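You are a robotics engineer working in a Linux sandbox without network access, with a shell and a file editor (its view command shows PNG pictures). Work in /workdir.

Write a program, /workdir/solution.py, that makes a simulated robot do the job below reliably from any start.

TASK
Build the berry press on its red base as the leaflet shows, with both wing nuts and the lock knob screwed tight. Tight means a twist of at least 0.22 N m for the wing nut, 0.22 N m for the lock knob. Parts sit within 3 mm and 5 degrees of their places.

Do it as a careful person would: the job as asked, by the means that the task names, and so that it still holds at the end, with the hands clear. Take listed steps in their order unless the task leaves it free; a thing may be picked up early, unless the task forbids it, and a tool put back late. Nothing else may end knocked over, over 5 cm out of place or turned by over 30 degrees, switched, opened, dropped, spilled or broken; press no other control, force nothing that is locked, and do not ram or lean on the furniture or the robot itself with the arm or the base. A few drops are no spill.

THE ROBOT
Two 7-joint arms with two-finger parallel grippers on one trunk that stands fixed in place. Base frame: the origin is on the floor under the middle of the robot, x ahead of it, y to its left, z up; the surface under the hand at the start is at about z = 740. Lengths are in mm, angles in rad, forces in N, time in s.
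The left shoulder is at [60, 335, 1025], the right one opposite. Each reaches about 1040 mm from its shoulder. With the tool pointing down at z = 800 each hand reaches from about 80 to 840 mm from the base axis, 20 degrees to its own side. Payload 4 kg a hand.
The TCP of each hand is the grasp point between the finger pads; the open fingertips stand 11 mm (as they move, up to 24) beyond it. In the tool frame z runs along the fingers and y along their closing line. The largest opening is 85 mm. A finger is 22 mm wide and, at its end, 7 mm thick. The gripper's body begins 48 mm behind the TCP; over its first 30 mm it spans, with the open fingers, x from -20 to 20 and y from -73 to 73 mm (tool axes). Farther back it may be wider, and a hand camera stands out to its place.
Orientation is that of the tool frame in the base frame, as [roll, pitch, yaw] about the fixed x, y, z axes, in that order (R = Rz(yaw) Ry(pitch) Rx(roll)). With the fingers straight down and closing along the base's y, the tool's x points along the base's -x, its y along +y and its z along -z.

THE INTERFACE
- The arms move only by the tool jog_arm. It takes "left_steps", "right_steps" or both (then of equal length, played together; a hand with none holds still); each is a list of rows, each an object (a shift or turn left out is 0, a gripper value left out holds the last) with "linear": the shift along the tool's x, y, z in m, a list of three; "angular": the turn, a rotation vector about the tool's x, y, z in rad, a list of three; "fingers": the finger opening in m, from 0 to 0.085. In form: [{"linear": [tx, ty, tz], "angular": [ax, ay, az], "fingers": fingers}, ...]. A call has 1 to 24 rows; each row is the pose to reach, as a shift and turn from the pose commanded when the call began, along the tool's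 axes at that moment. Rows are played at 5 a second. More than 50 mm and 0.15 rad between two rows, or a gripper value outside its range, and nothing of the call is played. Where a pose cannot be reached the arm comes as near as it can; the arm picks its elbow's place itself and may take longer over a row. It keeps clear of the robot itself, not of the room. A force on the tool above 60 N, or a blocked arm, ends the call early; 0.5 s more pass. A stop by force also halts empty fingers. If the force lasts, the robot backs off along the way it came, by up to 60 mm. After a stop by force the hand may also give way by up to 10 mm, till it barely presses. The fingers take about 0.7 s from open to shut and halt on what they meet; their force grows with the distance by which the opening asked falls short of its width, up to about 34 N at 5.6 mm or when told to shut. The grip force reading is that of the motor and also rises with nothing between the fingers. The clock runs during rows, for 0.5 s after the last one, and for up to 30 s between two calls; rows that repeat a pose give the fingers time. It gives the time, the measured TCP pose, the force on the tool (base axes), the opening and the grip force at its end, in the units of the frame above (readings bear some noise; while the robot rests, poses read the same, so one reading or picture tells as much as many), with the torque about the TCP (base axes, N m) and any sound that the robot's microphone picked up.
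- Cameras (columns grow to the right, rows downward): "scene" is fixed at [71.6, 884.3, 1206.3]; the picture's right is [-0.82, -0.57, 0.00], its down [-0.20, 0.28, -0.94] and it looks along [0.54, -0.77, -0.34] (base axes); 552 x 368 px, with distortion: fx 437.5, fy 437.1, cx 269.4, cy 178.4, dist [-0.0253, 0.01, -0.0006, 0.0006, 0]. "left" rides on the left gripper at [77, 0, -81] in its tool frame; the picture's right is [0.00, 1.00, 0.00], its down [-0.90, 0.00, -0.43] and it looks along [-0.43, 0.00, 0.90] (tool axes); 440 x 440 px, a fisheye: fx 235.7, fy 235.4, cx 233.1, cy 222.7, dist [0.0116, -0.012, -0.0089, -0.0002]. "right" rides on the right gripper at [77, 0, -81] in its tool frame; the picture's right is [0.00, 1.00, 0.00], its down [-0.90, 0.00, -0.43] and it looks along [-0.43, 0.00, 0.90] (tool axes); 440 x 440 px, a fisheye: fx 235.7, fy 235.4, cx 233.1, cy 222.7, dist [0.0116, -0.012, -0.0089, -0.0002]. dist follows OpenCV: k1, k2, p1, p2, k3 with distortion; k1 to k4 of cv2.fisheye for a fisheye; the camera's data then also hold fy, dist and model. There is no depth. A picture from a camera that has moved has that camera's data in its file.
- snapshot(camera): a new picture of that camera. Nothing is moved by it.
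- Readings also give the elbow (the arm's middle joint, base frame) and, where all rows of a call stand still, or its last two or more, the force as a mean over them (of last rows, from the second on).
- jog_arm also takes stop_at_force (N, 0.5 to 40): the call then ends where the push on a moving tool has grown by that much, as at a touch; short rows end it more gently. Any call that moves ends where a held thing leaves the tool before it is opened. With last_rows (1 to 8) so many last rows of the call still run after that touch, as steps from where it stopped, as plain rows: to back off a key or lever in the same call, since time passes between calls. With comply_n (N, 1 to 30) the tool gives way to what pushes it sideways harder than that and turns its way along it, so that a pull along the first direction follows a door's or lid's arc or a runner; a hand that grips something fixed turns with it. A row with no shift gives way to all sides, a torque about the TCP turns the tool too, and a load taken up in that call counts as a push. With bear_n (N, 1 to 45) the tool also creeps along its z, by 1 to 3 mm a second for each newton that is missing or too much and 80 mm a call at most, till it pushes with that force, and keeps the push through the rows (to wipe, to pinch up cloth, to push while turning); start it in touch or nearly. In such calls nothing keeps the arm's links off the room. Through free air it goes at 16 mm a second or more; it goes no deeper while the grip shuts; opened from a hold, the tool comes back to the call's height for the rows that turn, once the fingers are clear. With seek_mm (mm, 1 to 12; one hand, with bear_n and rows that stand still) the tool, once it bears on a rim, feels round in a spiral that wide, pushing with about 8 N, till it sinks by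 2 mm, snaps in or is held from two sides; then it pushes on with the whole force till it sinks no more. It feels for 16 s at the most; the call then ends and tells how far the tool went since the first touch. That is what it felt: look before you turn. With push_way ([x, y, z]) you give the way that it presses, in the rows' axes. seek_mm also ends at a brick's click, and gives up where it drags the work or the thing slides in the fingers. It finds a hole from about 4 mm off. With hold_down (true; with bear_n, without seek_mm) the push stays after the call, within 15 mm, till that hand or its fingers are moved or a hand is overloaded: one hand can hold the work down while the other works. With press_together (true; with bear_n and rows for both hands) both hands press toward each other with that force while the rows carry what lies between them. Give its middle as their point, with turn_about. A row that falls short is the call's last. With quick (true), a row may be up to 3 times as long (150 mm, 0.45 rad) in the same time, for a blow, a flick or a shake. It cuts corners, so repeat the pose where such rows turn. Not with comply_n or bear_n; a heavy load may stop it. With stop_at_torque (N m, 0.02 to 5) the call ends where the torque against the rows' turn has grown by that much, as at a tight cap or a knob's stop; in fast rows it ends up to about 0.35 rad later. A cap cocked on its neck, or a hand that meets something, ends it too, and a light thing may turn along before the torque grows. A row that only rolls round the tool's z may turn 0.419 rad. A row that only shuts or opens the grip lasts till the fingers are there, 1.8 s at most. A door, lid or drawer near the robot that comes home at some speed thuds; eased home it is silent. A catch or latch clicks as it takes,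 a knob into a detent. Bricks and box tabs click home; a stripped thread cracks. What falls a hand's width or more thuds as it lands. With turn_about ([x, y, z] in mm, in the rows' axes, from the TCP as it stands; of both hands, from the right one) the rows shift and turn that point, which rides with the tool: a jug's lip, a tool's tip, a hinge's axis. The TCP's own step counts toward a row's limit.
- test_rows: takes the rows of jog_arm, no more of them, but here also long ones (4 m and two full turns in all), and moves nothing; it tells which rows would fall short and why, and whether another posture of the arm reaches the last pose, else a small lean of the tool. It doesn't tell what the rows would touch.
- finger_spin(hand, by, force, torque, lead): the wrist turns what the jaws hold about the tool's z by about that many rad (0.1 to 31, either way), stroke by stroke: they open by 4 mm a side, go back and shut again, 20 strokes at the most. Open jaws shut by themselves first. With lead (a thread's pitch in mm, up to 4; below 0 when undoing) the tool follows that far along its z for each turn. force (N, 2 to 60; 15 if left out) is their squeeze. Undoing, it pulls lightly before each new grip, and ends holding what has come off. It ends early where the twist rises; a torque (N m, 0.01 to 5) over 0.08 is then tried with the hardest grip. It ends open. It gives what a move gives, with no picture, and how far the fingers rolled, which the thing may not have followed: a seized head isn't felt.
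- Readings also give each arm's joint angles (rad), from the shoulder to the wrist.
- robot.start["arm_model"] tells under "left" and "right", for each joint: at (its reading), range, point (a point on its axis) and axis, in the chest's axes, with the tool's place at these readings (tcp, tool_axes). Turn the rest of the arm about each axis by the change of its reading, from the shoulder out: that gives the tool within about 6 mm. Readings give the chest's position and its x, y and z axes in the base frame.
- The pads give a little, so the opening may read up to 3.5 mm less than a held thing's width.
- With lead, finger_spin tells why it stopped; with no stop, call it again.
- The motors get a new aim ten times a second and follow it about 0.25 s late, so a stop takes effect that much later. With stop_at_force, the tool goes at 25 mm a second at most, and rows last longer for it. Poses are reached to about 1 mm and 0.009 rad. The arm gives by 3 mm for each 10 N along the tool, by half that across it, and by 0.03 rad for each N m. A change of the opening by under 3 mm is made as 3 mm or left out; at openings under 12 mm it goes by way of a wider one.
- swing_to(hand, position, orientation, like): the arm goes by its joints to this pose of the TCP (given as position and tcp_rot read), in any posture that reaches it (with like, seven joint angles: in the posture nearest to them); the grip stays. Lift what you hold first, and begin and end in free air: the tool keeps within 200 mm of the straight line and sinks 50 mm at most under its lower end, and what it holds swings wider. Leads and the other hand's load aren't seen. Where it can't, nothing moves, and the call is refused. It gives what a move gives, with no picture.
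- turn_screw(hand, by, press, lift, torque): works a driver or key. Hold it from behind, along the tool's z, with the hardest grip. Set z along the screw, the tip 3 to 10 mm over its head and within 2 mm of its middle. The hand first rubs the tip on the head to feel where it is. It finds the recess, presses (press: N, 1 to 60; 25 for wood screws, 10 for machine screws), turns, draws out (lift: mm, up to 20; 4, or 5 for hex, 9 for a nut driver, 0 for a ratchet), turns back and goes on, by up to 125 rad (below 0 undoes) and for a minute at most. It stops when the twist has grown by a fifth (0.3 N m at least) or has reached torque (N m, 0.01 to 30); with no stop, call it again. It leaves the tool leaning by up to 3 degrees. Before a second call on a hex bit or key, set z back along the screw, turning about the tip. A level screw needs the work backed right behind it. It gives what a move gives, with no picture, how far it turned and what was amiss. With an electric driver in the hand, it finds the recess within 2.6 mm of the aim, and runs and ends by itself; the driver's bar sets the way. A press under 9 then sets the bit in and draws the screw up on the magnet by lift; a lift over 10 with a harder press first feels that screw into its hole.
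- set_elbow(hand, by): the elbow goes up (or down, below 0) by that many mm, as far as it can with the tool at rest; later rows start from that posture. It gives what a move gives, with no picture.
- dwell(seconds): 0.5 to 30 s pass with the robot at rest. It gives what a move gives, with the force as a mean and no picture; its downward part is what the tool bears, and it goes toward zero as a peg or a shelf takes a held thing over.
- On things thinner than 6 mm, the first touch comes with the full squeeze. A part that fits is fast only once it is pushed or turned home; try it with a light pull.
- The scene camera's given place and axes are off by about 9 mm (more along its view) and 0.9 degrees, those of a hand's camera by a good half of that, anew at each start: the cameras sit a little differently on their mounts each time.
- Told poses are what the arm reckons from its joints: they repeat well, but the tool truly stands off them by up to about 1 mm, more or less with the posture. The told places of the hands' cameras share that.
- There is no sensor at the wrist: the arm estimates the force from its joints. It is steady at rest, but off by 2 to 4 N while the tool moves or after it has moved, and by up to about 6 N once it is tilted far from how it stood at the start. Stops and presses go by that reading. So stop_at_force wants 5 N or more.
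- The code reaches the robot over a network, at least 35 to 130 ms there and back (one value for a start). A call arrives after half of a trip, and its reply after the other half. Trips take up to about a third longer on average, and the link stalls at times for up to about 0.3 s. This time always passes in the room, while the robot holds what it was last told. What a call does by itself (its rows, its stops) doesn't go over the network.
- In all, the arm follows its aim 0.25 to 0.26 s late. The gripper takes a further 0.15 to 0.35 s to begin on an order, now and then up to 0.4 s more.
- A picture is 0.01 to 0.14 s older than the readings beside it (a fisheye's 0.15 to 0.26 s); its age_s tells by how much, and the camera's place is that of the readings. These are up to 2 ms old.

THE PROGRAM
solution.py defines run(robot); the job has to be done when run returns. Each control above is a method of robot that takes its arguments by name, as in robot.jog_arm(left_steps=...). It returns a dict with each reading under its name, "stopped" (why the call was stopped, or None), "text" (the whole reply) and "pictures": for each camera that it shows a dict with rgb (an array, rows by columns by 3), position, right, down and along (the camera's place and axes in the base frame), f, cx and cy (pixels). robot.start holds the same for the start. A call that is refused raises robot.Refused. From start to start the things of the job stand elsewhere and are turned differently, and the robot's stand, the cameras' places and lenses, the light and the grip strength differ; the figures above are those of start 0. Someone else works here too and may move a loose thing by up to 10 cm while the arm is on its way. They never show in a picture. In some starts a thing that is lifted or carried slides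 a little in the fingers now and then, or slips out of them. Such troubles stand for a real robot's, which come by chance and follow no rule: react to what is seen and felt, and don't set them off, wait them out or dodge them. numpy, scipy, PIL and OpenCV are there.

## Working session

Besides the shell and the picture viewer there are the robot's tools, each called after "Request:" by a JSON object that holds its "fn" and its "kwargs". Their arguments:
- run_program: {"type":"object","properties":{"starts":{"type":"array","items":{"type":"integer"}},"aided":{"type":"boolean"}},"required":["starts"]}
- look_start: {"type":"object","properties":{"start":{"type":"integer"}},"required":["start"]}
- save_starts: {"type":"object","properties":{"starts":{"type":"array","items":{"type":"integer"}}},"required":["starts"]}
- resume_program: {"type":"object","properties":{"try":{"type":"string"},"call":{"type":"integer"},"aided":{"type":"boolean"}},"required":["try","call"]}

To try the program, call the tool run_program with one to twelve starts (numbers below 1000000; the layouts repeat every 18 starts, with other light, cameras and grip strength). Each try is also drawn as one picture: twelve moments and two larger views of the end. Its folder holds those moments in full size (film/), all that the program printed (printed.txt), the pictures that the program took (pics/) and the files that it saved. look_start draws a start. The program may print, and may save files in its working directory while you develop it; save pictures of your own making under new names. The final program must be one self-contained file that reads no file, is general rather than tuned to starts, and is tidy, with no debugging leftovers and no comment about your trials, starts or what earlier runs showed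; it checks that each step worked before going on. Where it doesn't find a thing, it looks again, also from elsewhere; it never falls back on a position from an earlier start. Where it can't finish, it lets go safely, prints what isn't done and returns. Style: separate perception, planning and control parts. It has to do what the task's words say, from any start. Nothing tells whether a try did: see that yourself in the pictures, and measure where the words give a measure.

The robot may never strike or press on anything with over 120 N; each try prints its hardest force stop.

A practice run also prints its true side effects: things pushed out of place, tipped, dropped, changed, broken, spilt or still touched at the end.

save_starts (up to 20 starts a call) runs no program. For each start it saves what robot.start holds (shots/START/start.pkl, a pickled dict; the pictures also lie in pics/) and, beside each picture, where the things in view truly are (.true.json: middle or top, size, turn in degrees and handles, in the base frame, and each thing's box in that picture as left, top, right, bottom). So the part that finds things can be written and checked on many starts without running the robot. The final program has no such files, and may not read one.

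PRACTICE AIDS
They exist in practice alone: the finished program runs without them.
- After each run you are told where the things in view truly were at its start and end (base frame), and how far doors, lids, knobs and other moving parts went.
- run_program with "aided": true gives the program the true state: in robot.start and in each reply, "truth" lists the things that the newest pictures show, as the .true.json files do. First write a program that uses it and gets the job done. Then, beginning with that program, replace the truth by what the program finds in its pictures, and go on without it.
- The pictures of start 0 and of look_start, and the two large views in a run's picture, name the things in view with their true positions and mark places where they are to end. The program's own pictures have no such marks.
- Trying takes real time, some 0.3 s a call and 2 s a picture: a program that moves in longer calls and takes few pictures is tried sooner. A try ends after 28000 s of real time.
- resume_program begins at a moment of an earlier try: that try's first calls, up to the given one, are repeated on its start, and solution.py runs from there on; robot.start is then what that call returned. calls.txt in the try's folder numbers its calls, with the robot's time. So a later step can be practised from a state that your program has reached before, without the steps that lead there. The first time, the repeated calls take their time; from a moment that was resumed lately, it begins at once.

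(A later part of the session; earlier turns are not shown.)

```bash
cd /workdir && ls src dev runs && wc -l src/* && cat src/a_geometry.py
```

```text
dev:
all.sh
ba.pkl
ba.py
ba2.py
base.py
build.py
cache_mount0.pkl
cache_mount1.pkl
cache_mount10.pkl
cache_mount11.pkl
cache_mount12.pkl
cache_mount14.pkl
cache_mount15.pkl
cache_mount16.pkl
cache_mount17.pkl
cache_mount2.pkl
cache_mount3.pkl
cache_mount5.pkl
cache_mount6.pkl
cache_mount7.pkl
cache_mount8.pkl
cache_mount9.pkl
cache_world0.pkl
cache_world1.pkl
cache_world10.pkl
cache_world11.pkl
cache_world12.pkl
cache_world14.pkl
cache_world15.pkl
cache_world16.pkl
cache_world17.pkl
cache_world2.pkl
cache_world3.pkl
cache_world5.pkl
cache_world6.pkl
cache_world7.pkl
cache_world8.pkl
cache_world9.pkl
cal0.py
calib.py
cam.py
collect.py
data.py
elbow.py
exp1.py
exp2.py
exp_common.py
grip.pkl
gripfit.py
ls.py
m2.py
m3.py
m_base.py
m_rest.py
meas.py
multi.py
sheet.py
sol.py
t1.py
t2.py
t3.py
t4.py
t5.py
t6.py
t7.py
t8.py
t9.py
tablefind.py

runs:
002_start0
003_start0
004_start0
004_start1
004_start10
004_start6
005_start11
005_start12
005_start14
005_start15
005_start16
005_start17
005_start2
005_start3
005_start5
005_start7
005_start8
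005_start9
006_start0
007_start0
007_start108
007_start126
007_start144
007_start162
007_start18
007_start180
007_start198
007_start36
007_start54
007_start72
007_start90
008_start216
008_start234
008_start252
008_start270
008_start288

src:
a_geometry.py
b_models.py
c_perception.py
d_planning.py
  234 src/a_geometry.py
  181 src/b_models.py
  483 src/c_perception.py
  279 src/d_planning.py
 1177 total
import functools
import itertools

import cv2
import numpy as np
from scipy import ndimage
from scipy.spatial import ConvexHull
from scipy.spatial.transform import Rotation

# ======================================================================================
# Geometry: poses are 4x4 matrices in mm, shapes are unions of convex solids
# ======================================================================================

X, Y, Z = np.eye(3)


def unit(v):
    v = np.asarray(v, float)
    return v / (np.linalg.norm(v, axis=-1, keepdims=True) + 1e-12)


def norm(v):
    return np.linalg.norm(v, axis=-1)


def heading(angle):
    return np.array([np.cos(angle), np.sin(angle), 0.0])


def pose(at=(0, 0, 0), turn=(0, 0, 0)):
    """Pose from a place and a rotation vector or matrix."""
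    T = np.eye(4)
    T[:3, :3] = turn if np.ndim(turn) == 2 else Rotation.from_rotvec(turn).as_matrix()
    T[:3, 3] = at
    return T


def aimed(at, z, x):
    """Pose with the given z axis and its x axis as near to `x` as can be."""
    z = unit(z)
    x = unit(x - z * np.dot(x, z))
    return pose(at, np.column_stack([x, np.cross(z, x), z]))


def inverse(T):
    return pose(-T[:3, 3] @ T[:3, :3], T[:3, :3].T)


def carry(T, points):
    """Points taken to the outer frame by a pose, or by each of a stack of poses."""
    return np.asarray(points) @ T[..., :3, :3].swapaxes(-1, -2) + (T[:3, 3] if T.ndim == 2 else T[..., None, :3, 3])


def shifted(T, by):
    T = T.copy()
    T[..., :3, 3] += by
    return T


def backed(T, by):
    """A tool pose drawn back along its fingers."""
    return shifted(T, -by * T[..., :3, 2])


def turned(T, turn, about):
    """T turned by a rotation vector about a point, both in the outer frame."""
    R = Rotation.from_rotvec(turn).as_matrix()
    return pose(about + R @ (T[:3, 3] - about), R @ T[:3, :3])


def turn_between(A, B):
    """Rotation vector, in the outer frame, that takes A's axes to B's."""
    return Rotation.from_matrix(B[:3, :3] @ A[:3, :3].T).as_rotvec()


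def blend(A, B, share):
    return shifted(turned(A, share * turn_between(A, B), A[:3, 3]), share * (B[:3, 3] - A[:3, 3]))


def stepped(poses, step, turn):
    """The poses after the first, filled in so that they lie at most `step` mm and `turn` rad apart."""
    path = []
    for A, B in zip(poses, poses[1:]):
        count = int(max(norm(B[:3, 3] - A[:3, 3]) / step, norm(turn_between(A, B)) / turn)) + 1
        path += [blend(A, B, (k + 1) / count) for k in range(count)]


def ramp(value, zero, one):
    return np.clip((value - zero) / (one - zero), 0, 1)


def circle(radius, z, count, phase=0.0):
    a = phase + np.arange(count) * 2 * np.pi / count
    return np.column_stack([radius * np.cos(a), radius * np.sin(a), np.full(count, float(z))])


class Shape:
    """Convex solids (corner lists) with the lines that show in a picture.

    marks: rows of point, tangent.  rounds: rows of point, axis, radius, for the outline of a
    rod.  balls: rows of middle, radius.
    """

    def __init__(self, solids=(), marks=(), rounds=(), balls=()):
        self.solids = [np.asarray(s, float) for s in solids]
        self.marks = np.reshape(marks, (-1, 6))
        self.rounds = np.reshape(rounds, (-1, 7))
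        self.balls = np.reshape(balls, (-1, 4))
        self._planes = None
        self._skin = None

    def __add__(self, other):
        return Shape(self.solids + other.solids, np.vstack([self.marks, other.marks]),
                     np.vstack([self.rounds, other.rounds]), np.vstack([self.balls, other.balls]))

    def moved(self, T):
        R, m, r, b = T[:3, :3], self.marks, self.rounds, self.balls
        return Shape([carry(T, s) for s in self.solids],
                     np.hstack([carry(T, m[:, :3]), m[:, 3:] @ R.T]),
                     np.hstack([carry(T, r[:, :3]), r[:, 3:6] @ R.T, r[:, 6:]]),
                     np.hstack([carry(T, b[:, :3]), b[:, 3:]]))

    def repeated(self, count):
        """Copies spread evenly round the z axis."""
        return sum((self.moved(pose(turn=Z * 2 * np.pi * k / count)) for k in range(count)), Shape())

    def plain(self):
        return Shape(self.solids)

    @property
    def planes(self):
        """All face planes, and where each solid's planes begin."""
        if self._planes is None:
            faces = [np.unique(ConvexHull(s).equations.round(4), axis=0) for s in self.solids]
            starts = np.cumsum([0] + [len(f) for f in faces[:-1]])
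            self._planes = np.vstack(faces).astype(np.float32), starts
        return self._planes

    def gap(self, points, radii, cap):
        """Free room round balls (never too large, at most `cap`), below 0 where they cut into the shape."""
        gaps = np.full(len(points), float(cap))
        radii = np.broadcast_to(radii, len(points))
        planes, starts = self.planes
        reach = radii.max() + cap
        low, high = points.min(0) - reach, points.max(0) + reach
        for solid, faces in zip(self.solids, np.split(planes, starts[1:])):
            first, last = solid.min(0), solid.max(0)
            if (first < high).all() and (last > low).all():
                outside = np.maximum(np.maximum(first - points, points - last), 0)
                boxed = np.sqrt(np.einsum('ij,ij->i', outside, outside))
                near = np.nonzero(boxed < radii + cap)[0]
                height = (faces[:, :3] @ points[near].T + faces[:, 3:]).max(0)
                height = np.where(boxed[near] > 0, np.maximum(height, boxed[near]), height)
                gaps[near] = np.minimum(gaps[near], height - radii[near])
        return gaps

    def hides(self, points, eye, shrink=0.35):
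        """Which points cannot be seen from the eye."""
        planes, starts = self.planes
        here = planes[:, :3] @ points.astype(np.float32).T + planes[:, 3:] + shrink
        there = (planes[:, :3] @ eye + planes[:, 3] + shrink).astype(np.float32)[:, None]
        cross = here / (here - there + np.float32(1e-9))
        enter = np.where(here > 0, np.where(there > 0, 2, cross), 0)
        leave = np.where((here <= 0) & (there > 0), cross, 1)
        return (np.maximum.reduceat(enter, starts) < np.minimum.reduceat(leave, starts)).any(0)

    def outline(self, eye):
        """Points and tangents of all lines as seen from the eye, hidden ones too."""
        points, tangents = [self.marks[:, :3]], [self.marks[:, 3:]]
        at, axis, radius = self.rounds[:, :3], self.rounds[:, 3:6], self.rounds[:, 6:]
        to_eye = eye - at - axis * ((eye - at) * axis).sum(1, keepdims=True)
        cos = np.minimum(radius / (norm(to_eye)[:, None] + 1e-9), 1)
        for side in (1, -1):
            out = unit(to_eye) * cos + side * np.cross(axis, unit(to_eye)) * np.sqrt(1 - cos ** 2)
            points.append(at + radius * out)
            tangents.append(axis)
        for ball in self.balls:
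            F = aimed(ball[:3], eye - ball[:3], unit([1, 0.3, 0.01]))
            cos = ball[3] / norm(eye - ball[:3])
            rim = circle(ball[3] * np.sqrt(1 - cos ** 2), ball[3] * cos, 12)
            points.append(carry(F, rim))
            tangents.append(unit(np.cross(Z, rim)) @ F[:3, :3].T)
        return np.vstack(points), np.vstack(tangents)


def lines(corners, step=5.0, closed=False):
    """Marks along a run of straight edges."""
    corners = np.asarray(corners, float)
    ends = np.roll(corners, -1, 0) if closed else corners[1:]
    marks = []
    for a, b in zip(corners, ends):
        count = max(1, int(norm(b - a) / step + 0.37))
        marks += [np.r_[a + (b - a) * (k + 0.5) / count, unit(b - a)] for k in range(count)]
    return Shape(marks=marks)


def ring(radius, z, step=5.0):
    rim = circle(radius, z, max(8, int(2 * np.pi * radius / step)))
    return Shape(marks=np.hstack([rim, unit(np.cross(Z, rim))]))


def loft(bottom, top, step=5.0):
    """Convex solid between two polygons with as many corners, all its edges marked."""
    shape = Shape([np.vstack([bottom, top])]) + lines(bottom, step, True) + lines(top, step, True)
    return sum((lines(pair, step) for pair in zip(bottom, top)), shape)


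def oblong(x0, x1, y0, y1, z):
    return np.array([[x0, y0, z], [x1, y0, z], [x1, y1, z], [x0, y1, z]], float)


def box(x0, x1, y0, y1, z0, z1, step=5.0):
    return loft(oblong(x0, x1, y0, y1, z0), oblong(x0, x1, y0, y1, z1), step)


def drum(radius, z0, z1, step=5.0, sides=12):
    """Upright cylinder with its rims and outline."""
    count = max(1, int((z1 - z0) / step + 0.37))
    rounds = [[0, 0, z0 + (z1 - z0) * (k + 0.5) / count, 0, 0, 1, radius] for k in range(count)]
    solid = np.vstack([circle(radius, z0, sides), circle(radius, z1, sides)])
    return Shape([solid], rounds=rounds) + ring(radius, z0, step) + ring(radius, z1, step)


def tube(inner, outer, z0, z1, sides=16):
    """Solids of an upright tube, without marks."""
    inner = inner / np.cos(np.pi / sides)
    wall = np.vstack([circle(r, z, sides)[:2] for r in (inner, outer) for z in (z0, z1)])
    return Shape([wall]).repeated(sides)


def ball(radius, at):
    solid = np.vstack([circle(radius * np.cos(a), radius * np.sin(a), 6, a) for a in (-1.1, -0.35, 0.35, 1.1)])
    return Shape([solid + at], balls=[np.r_[at, radius]])
```

```bash
cd /workdir && cat src/b_models.py
```

```text
# ======================================================================================
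# Models: the parts of the press, the things around it and the gripper (mm)
# ======================================================================================

TABLE_Z = 740.0
TABLE_HALF = np.array([350.0, 609.0])
SLOT_RADIUS, SLOT_TOP, FLOOR = 57.0, 63.0, 40.0
POST_X, POST_SHOULDER, POST_TOP = 106.0, 190.0, 218.0
HALF_TURN = pose(turn=Z * np.pi)


class Kind:
    """A sort of thing: its shape, its colour at the `core` points, how it can lie on the table
    (`rests`) or on other things (`leans`), and the poses of itself that look the same (`twins`; `round` about z)."""

    def __init__(self, name, shape, tint, core, rests=((0, 0, 0),), leans=(), twins=(), round=False):
        self.name, self.shape, self.tint, self.round = name, shape, tint, round
        self.core = np.reshape(core, (-1, 3)).astype(float)
        self.corners = np.vstack(shape.solids)
        self.low, self.high = self.corners.min(0), self.corners.max(0)
        self.middle = (self.low + self.high) / 2
        self.radius = norm(self.corners - self.middle).max()
        self.skin = np.vstack([self.corners, shape.marks[:, :3], shape.outline(np.array([1e4, 0, 0]))[0]])
        self.twins = [np.eye(4)] + list(twins)
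        self.rests = [self.laid(pose(turn=turn)) for turn in rests]
        self.leans = [shifted(self.laid(pose(turn=turn) @ self.rests[0]), Z * up) for turn, up in leans]

    def laid(self, T):
        """The pose T with the thing's middle over the origin and its lowest point at z = 0."""
        middle = carry(T, self.middle)
        return shifted(T, [-middle[0], -middle[1], -carry(T, self.corners)[:, 2].min()])


def lattice(xs, ys, zs):
    return np.stack(np.meshgrid(xs, ys, zs), -1).reshape(-1, 3)


def along_x(shape, z):
    return shape.moved(pose([0, 0, z], Y * np.pi / 2))


def base_kind():
    tan = np.tan(np.pi / 8)
    side = [[[r, s * r * tan, z] for r, s in ((47.4, -1), (47.4, 1), (67.2, 1), (67.2, -1))] for z in (FLOOR, SLOT_TOP)]
    slot = (Shape([np.vstack(side)]) + lines(side[1][:2]) + lines(side[1][2:])
            + lines(oblong(50.7, 63.2, -18.3, 18.3, SLOT_TOP), 5, True))
    tray = drum(87, 33, FLOOR, sides=24).plain() + tube(82.7, 87, FLOOR, 52) + ring(82.7, 52, 8) + ring(87, 52, 8)
    post = drum(8, 50, POST_SHOULDER, 8) + drum(3.6, POST_SHOULDER, POST_TOP, 3)
    post = post.moved(pose([POST_X, 0, 0])) + box(84, 122, -14, 14, 30, 50).plain()
    leg = Shape([np.vstack([circle(10.5, 0, 8) + 97 * X, oblong(57, 79, -10, 10, 33)])]).moved(pose(turn=Z * np.pi / 4))
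    lip = np.array([[-16, -84, 38], [-9, -109, 37], [9, -109, 37], [16, -84, 38]], float)
    spout = Shape([np.vstack([lip, lip - 6 * Z])]) + lines(lip)
    core = np.vstack([circle(65, 60, 8), lattice([-118, -94, 94, 118], [-9, 9], [45]), lattice([-5, 5], [-104, -96], [35])])
    shape = slot.repeated(8) + tray + post.repeated(2) + leg.repeated(4) + spout
    return Kind('base', shape, 'red', core)


def stave_kind():
    body = [oblong(-6, 6, -18, 18, z) for z in (-53.5, 53.5)]
    ends = [oblong(-4, 4, -16, 16, z) for z in (-57.5, 57.5)]
    shape = Shape([np.vstack(body + ends)]) + lines(ends[0], 5, True) + lines(ends[1], 5, True)
    shape = sum((lines(pair) for pair in zip(*body)), shape + lines(body[0], 7, True) + lines(body[1], 7, True))
    over = pose(turn=X * np.pi)
    leans = [(Y * 0.13, 0), (Y * 0.27, 0), (Y * 0.43, 0), (X * 0.4, 0), (X * 0.9, 0),
             (Y * 0, 12), (Y * 0.15, 12), (Y * 0, 23), (Y * 0, 32)]
    return Kind('stave', shape, 'oak', lattice([0], [-11, 11], np.linspace(-48, 48, 6)),
                rests=[Y * np.pi / 2, X * np.pi / 2, (0, 0, 0)], leans=leans, twins=[HALF_TURN, over, over @ HALF_TURN])


def hoop_kind():
    shape = (tube(54.5, 71.5, 19, 23, 24) + tube(69, 72.3, 0, 19, 24)
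             + ring(54.5, 23) + ring(71.5, 23) + ring(72.3, 0, 10))
    return Kind('hoop', shape, 'steel', circle(63, 22, 12), round=True)


def sleeve_kind():
    wall = drum(46.5, 0, 125)
    shape = tube(43, 46.5, 0, 125, 24) + Shape(marks=wall.marks, rounds=wall.rounds) + ring(43, 125) + ring(43, 0)
    return Kind('sleeve', shape, None, np.vstack([circle(44.7, z, 6) for z in (5, 120)]), rests=[(0, 0, 0), Y * np.pi / 2], round=True)


def plunger_kind():
    stem = drum(15.3, 15, 125)
    shape = drum(41.7, 0, 15, sides=24) + Shape(stem.solids, rounds=stem.rounds) + drum(16, 125, 128, 3)
    return Kind('plunger', shape, 'steel', circle(7, 128, 4), rests=[(0, 0, 0), Y * 1.8], round=True)


def crossbar_kind():
    holes = ring(4.3, 31, 2).moved(pose([POST_X, 0, 0])).repeated(2)
    spindle = (drum(7, 0, 16) + drum(14, 31, 37, 3) + drum(7, 37, 66) + drum(11, 66, 70, 3)
               + box(-5, 5, -5, 5, 70, 85) + drum(3, 85, 99, 3))
    core = lattice([-90, -65, -40, 40, 65, 90, -117, 117], [-7, 7], [25])
    return Kind('crossbar', box(-121, 121, -15, 15, 16, 31, 7) + holes + spindle, 'red', core,
                rests=[(0, 0, 0), X * np.pi / 2], twins=[HALF_TURN],
                leans=[(X * 0, 10), (X * 0.25, 6), (X * 0.6, 0), (Y * 0.13, 0)])


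def nut_kind():
    outline = [(8.6, 3.4), (18.5, 8.1), (21.8, 20.7), (16.8, 24.5), (8.4, 13)]
    faces = [[[x, y, z] for x, z in outline] for y in (-1.7, 1.7)]
    wing = Shape([np.vstack(faces)]) + lines(faces[0], 2.5) + lines(faces[1], 2.5)
    shape = drum(9.2, 0, 13, 2.5, 16) + ring(4.5, 0, 2.5) + ring(4.5, 13, 2.5) + wing.repeated(2)
    core = [[x * s, 0, z] for x, z in ((5, 3), (6, 9), (13, 10), (16, 14), (17, 19)) for s in (-1, 1)]
    return Kind('wing nut', shape, 'brass', core, rests=[X * np.pi / 2, (0, 0, 0), X * np.pi], twins=[HALF_TURN])


def handle_kind():
    rod = along_x(drum(3.8, 11.5, 50), 9.25)
    arm = Shape(rod.solids, rounds=rod.rounds) + ball(9, [58, 0, 9.25])
    hole = lines(oblong(-5.2, 5.2, -5.2, 5.2, 0), 3, True) + lines(oblong(-5.2, 5.2, -5.2, 5.2, 18.5), 3, True)
    core = np.vstack([lattice([-8, 8], [-8, 8], [12]), lattice([-61, -55, 55, 61], [-3, 3], [9.25])])
    over = pose([0, 0, 18.5], X * np.pi)
    return Kind('handle', box(-11.5, 11.5, -11.5, 11.5, 0, 18.5, 4) + hole + arm.repeated(2), 'black', core,
                rests=[(0, 0, 0), X * np.pi / 2], twins=[HALF_TURN, over, over @ HALF_TURN])


def knob_kind():
    head = drum(15.2, 14, 24, 3)
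    cap = Shape([np.vstack([circle(15.2, 24, 12), circle(10, 28, 12)]), np.vstack([circle(15.2, 14, 12), circle(8, 11, 12)])])
    core = np.vstack([circle(10, 20, 6), [[0, 0, 20], [0, 0, 5]]])
    return Kind('lock knob', drum(8, 0, 11, 3) + head + cap, 'black', core,
                rests=[(0, 0, 0), X * np.pi, Y * 2.05], round=True)


def rack_kind():
    socket = box(-12.5, 12.5, -24.4, 24.4, 9.6, 31.6).plain()
    socket += lines(oblong(-12.5, 12.5, -24.4, 24.4, 31.6), 9, True) + lines(oblong(-7.3, 7.3, -19.3, 19.3, 31.6), 9, True)
    sockets = (socket.moved(pose(at)) for at in lattice([-63, -21, 21, 63], [-34, 34], [0]))
    return Kind('rack', sum(sockets, box(-81.5, 81.5, -62, 62, 0, 9.6, 12)), None,
                lattice([-70, 0, 70], [-50, 0, 50], [5]), twins=[HALF_TURN])


def rest_kind():
    shape = box(-81, 81, -24, 24, 0, 5) + box(59, 81, -24, 24, 5, 25).repeated(2)
    return Kind('rest', shape, None, lattice([-70, -25, 25, 70], [-18, 18], [3]), twins=[HALF_TURN])


def leaflet_kind():
    sheet = pose([0, 0, 19], Y * 0.59)
    edges = lines([[0, -210, 150], [0, -210, 0], [0, 210, 0], [0, 210, 150]], 15).moved(sheet)
    stand = np.vstack([oblong(0, 170, -210, 210, 0), carry(sheet, lattice([0], [-210, 210], [0, 297]))])
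    return Kind('leaflet', Shape([stand]) + edges, 'steel', carry(sheet, lattice([0], [-200, -105, 0, 105, 200], [8, 95])))


def table_kind():
    x, y = TABLE_HALF
    strips = lines([[-x, 560, 0], [x, 560, 0]], 15).repeated(2)
    return Kind('table', box(-x, x, -y, y, -30, 0).plain() + lines(oblong(-x, x, -y, y, 0), 15, True) + strips, None, [0, 0, -9])


BASE, STAVE, HOOP, SLEEVE, PLUNGER = base_kind(), stave_kind(), hoop_kind(), sleeve_kind(), plunger_kind()
CROSSBAR, NUT, HANDLE, KNOB = crossbar_kind(), nut_kind(), handle_kind(), knob_kind()
RACK, REST, LEAFLET, TABLE = rack_kind(), rest_kind(), leaflet_kind(), table_kind()
STOCK = {BASE: 1, HOOP: 1, CROSSBAR: 1, SLEEVE: 1, PLUNGER: 1, RACK: 1, HANDLE: 1, KNOB: 1, NUT: 2, STAVE: 8, REST: 1}


def fingertip(width):
    """How far the fingertips stand beyond the TCP at this opening."""
    return np.sqrt(57.5 ** 2 - (37 - (85.4 - width) / 2) ** 2) - 33


def finger_links(width):
    """One finger's links as (y, z) end points with their half widths in x."""
    y, tip = width / 2, fingertip(width)
    elbow = np.interp(width, [0, 36, 56, 85], [55, 60, 62, 62]), np.interp(width, [0, 36, 56, 85], [-62, -72, -77, -87])
    return [((y + 13, tip - 42), (y + 26, tip - 50), 14), ((y + 26, tip - 52), elbow, 14),
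            ((13, -77), (y + 7.5, tip - 44.5), 19.5), (elbow, (31, -84), 14)]


@functools.lru_cache(maxsize=None)
def gripper_shape(width):
    """The part of the gripper that can hide things from a camera, in the tool frame."""
    y, tip = width / 2, fingertip(width)
    solids = [lattice([-11, 11], [y, y + 7], [tip - 37.5, tip]), lattice([-8, 8], [y + 6, y + 13.5], [tip - 45, tip - 6])]
    for a, b, half in finger_links(width):
        solids.append(np.array([[x, end[0] + dy, end[1] + dz] for x in (-half, half) for end in (a, b)
                                for dy, dz, _ in circle(6.5, 0, 6)]))
    palm = np.vstack([oblong(-15, 15, -23, 23, -48), oblong(-22, 22, -42, 42, -80), oblong(-38, 38, -42, 42, -105)])
    return Shape(solids).repeated(2) + Shape([palm]) + drum(45, -330, -105).plain()
```

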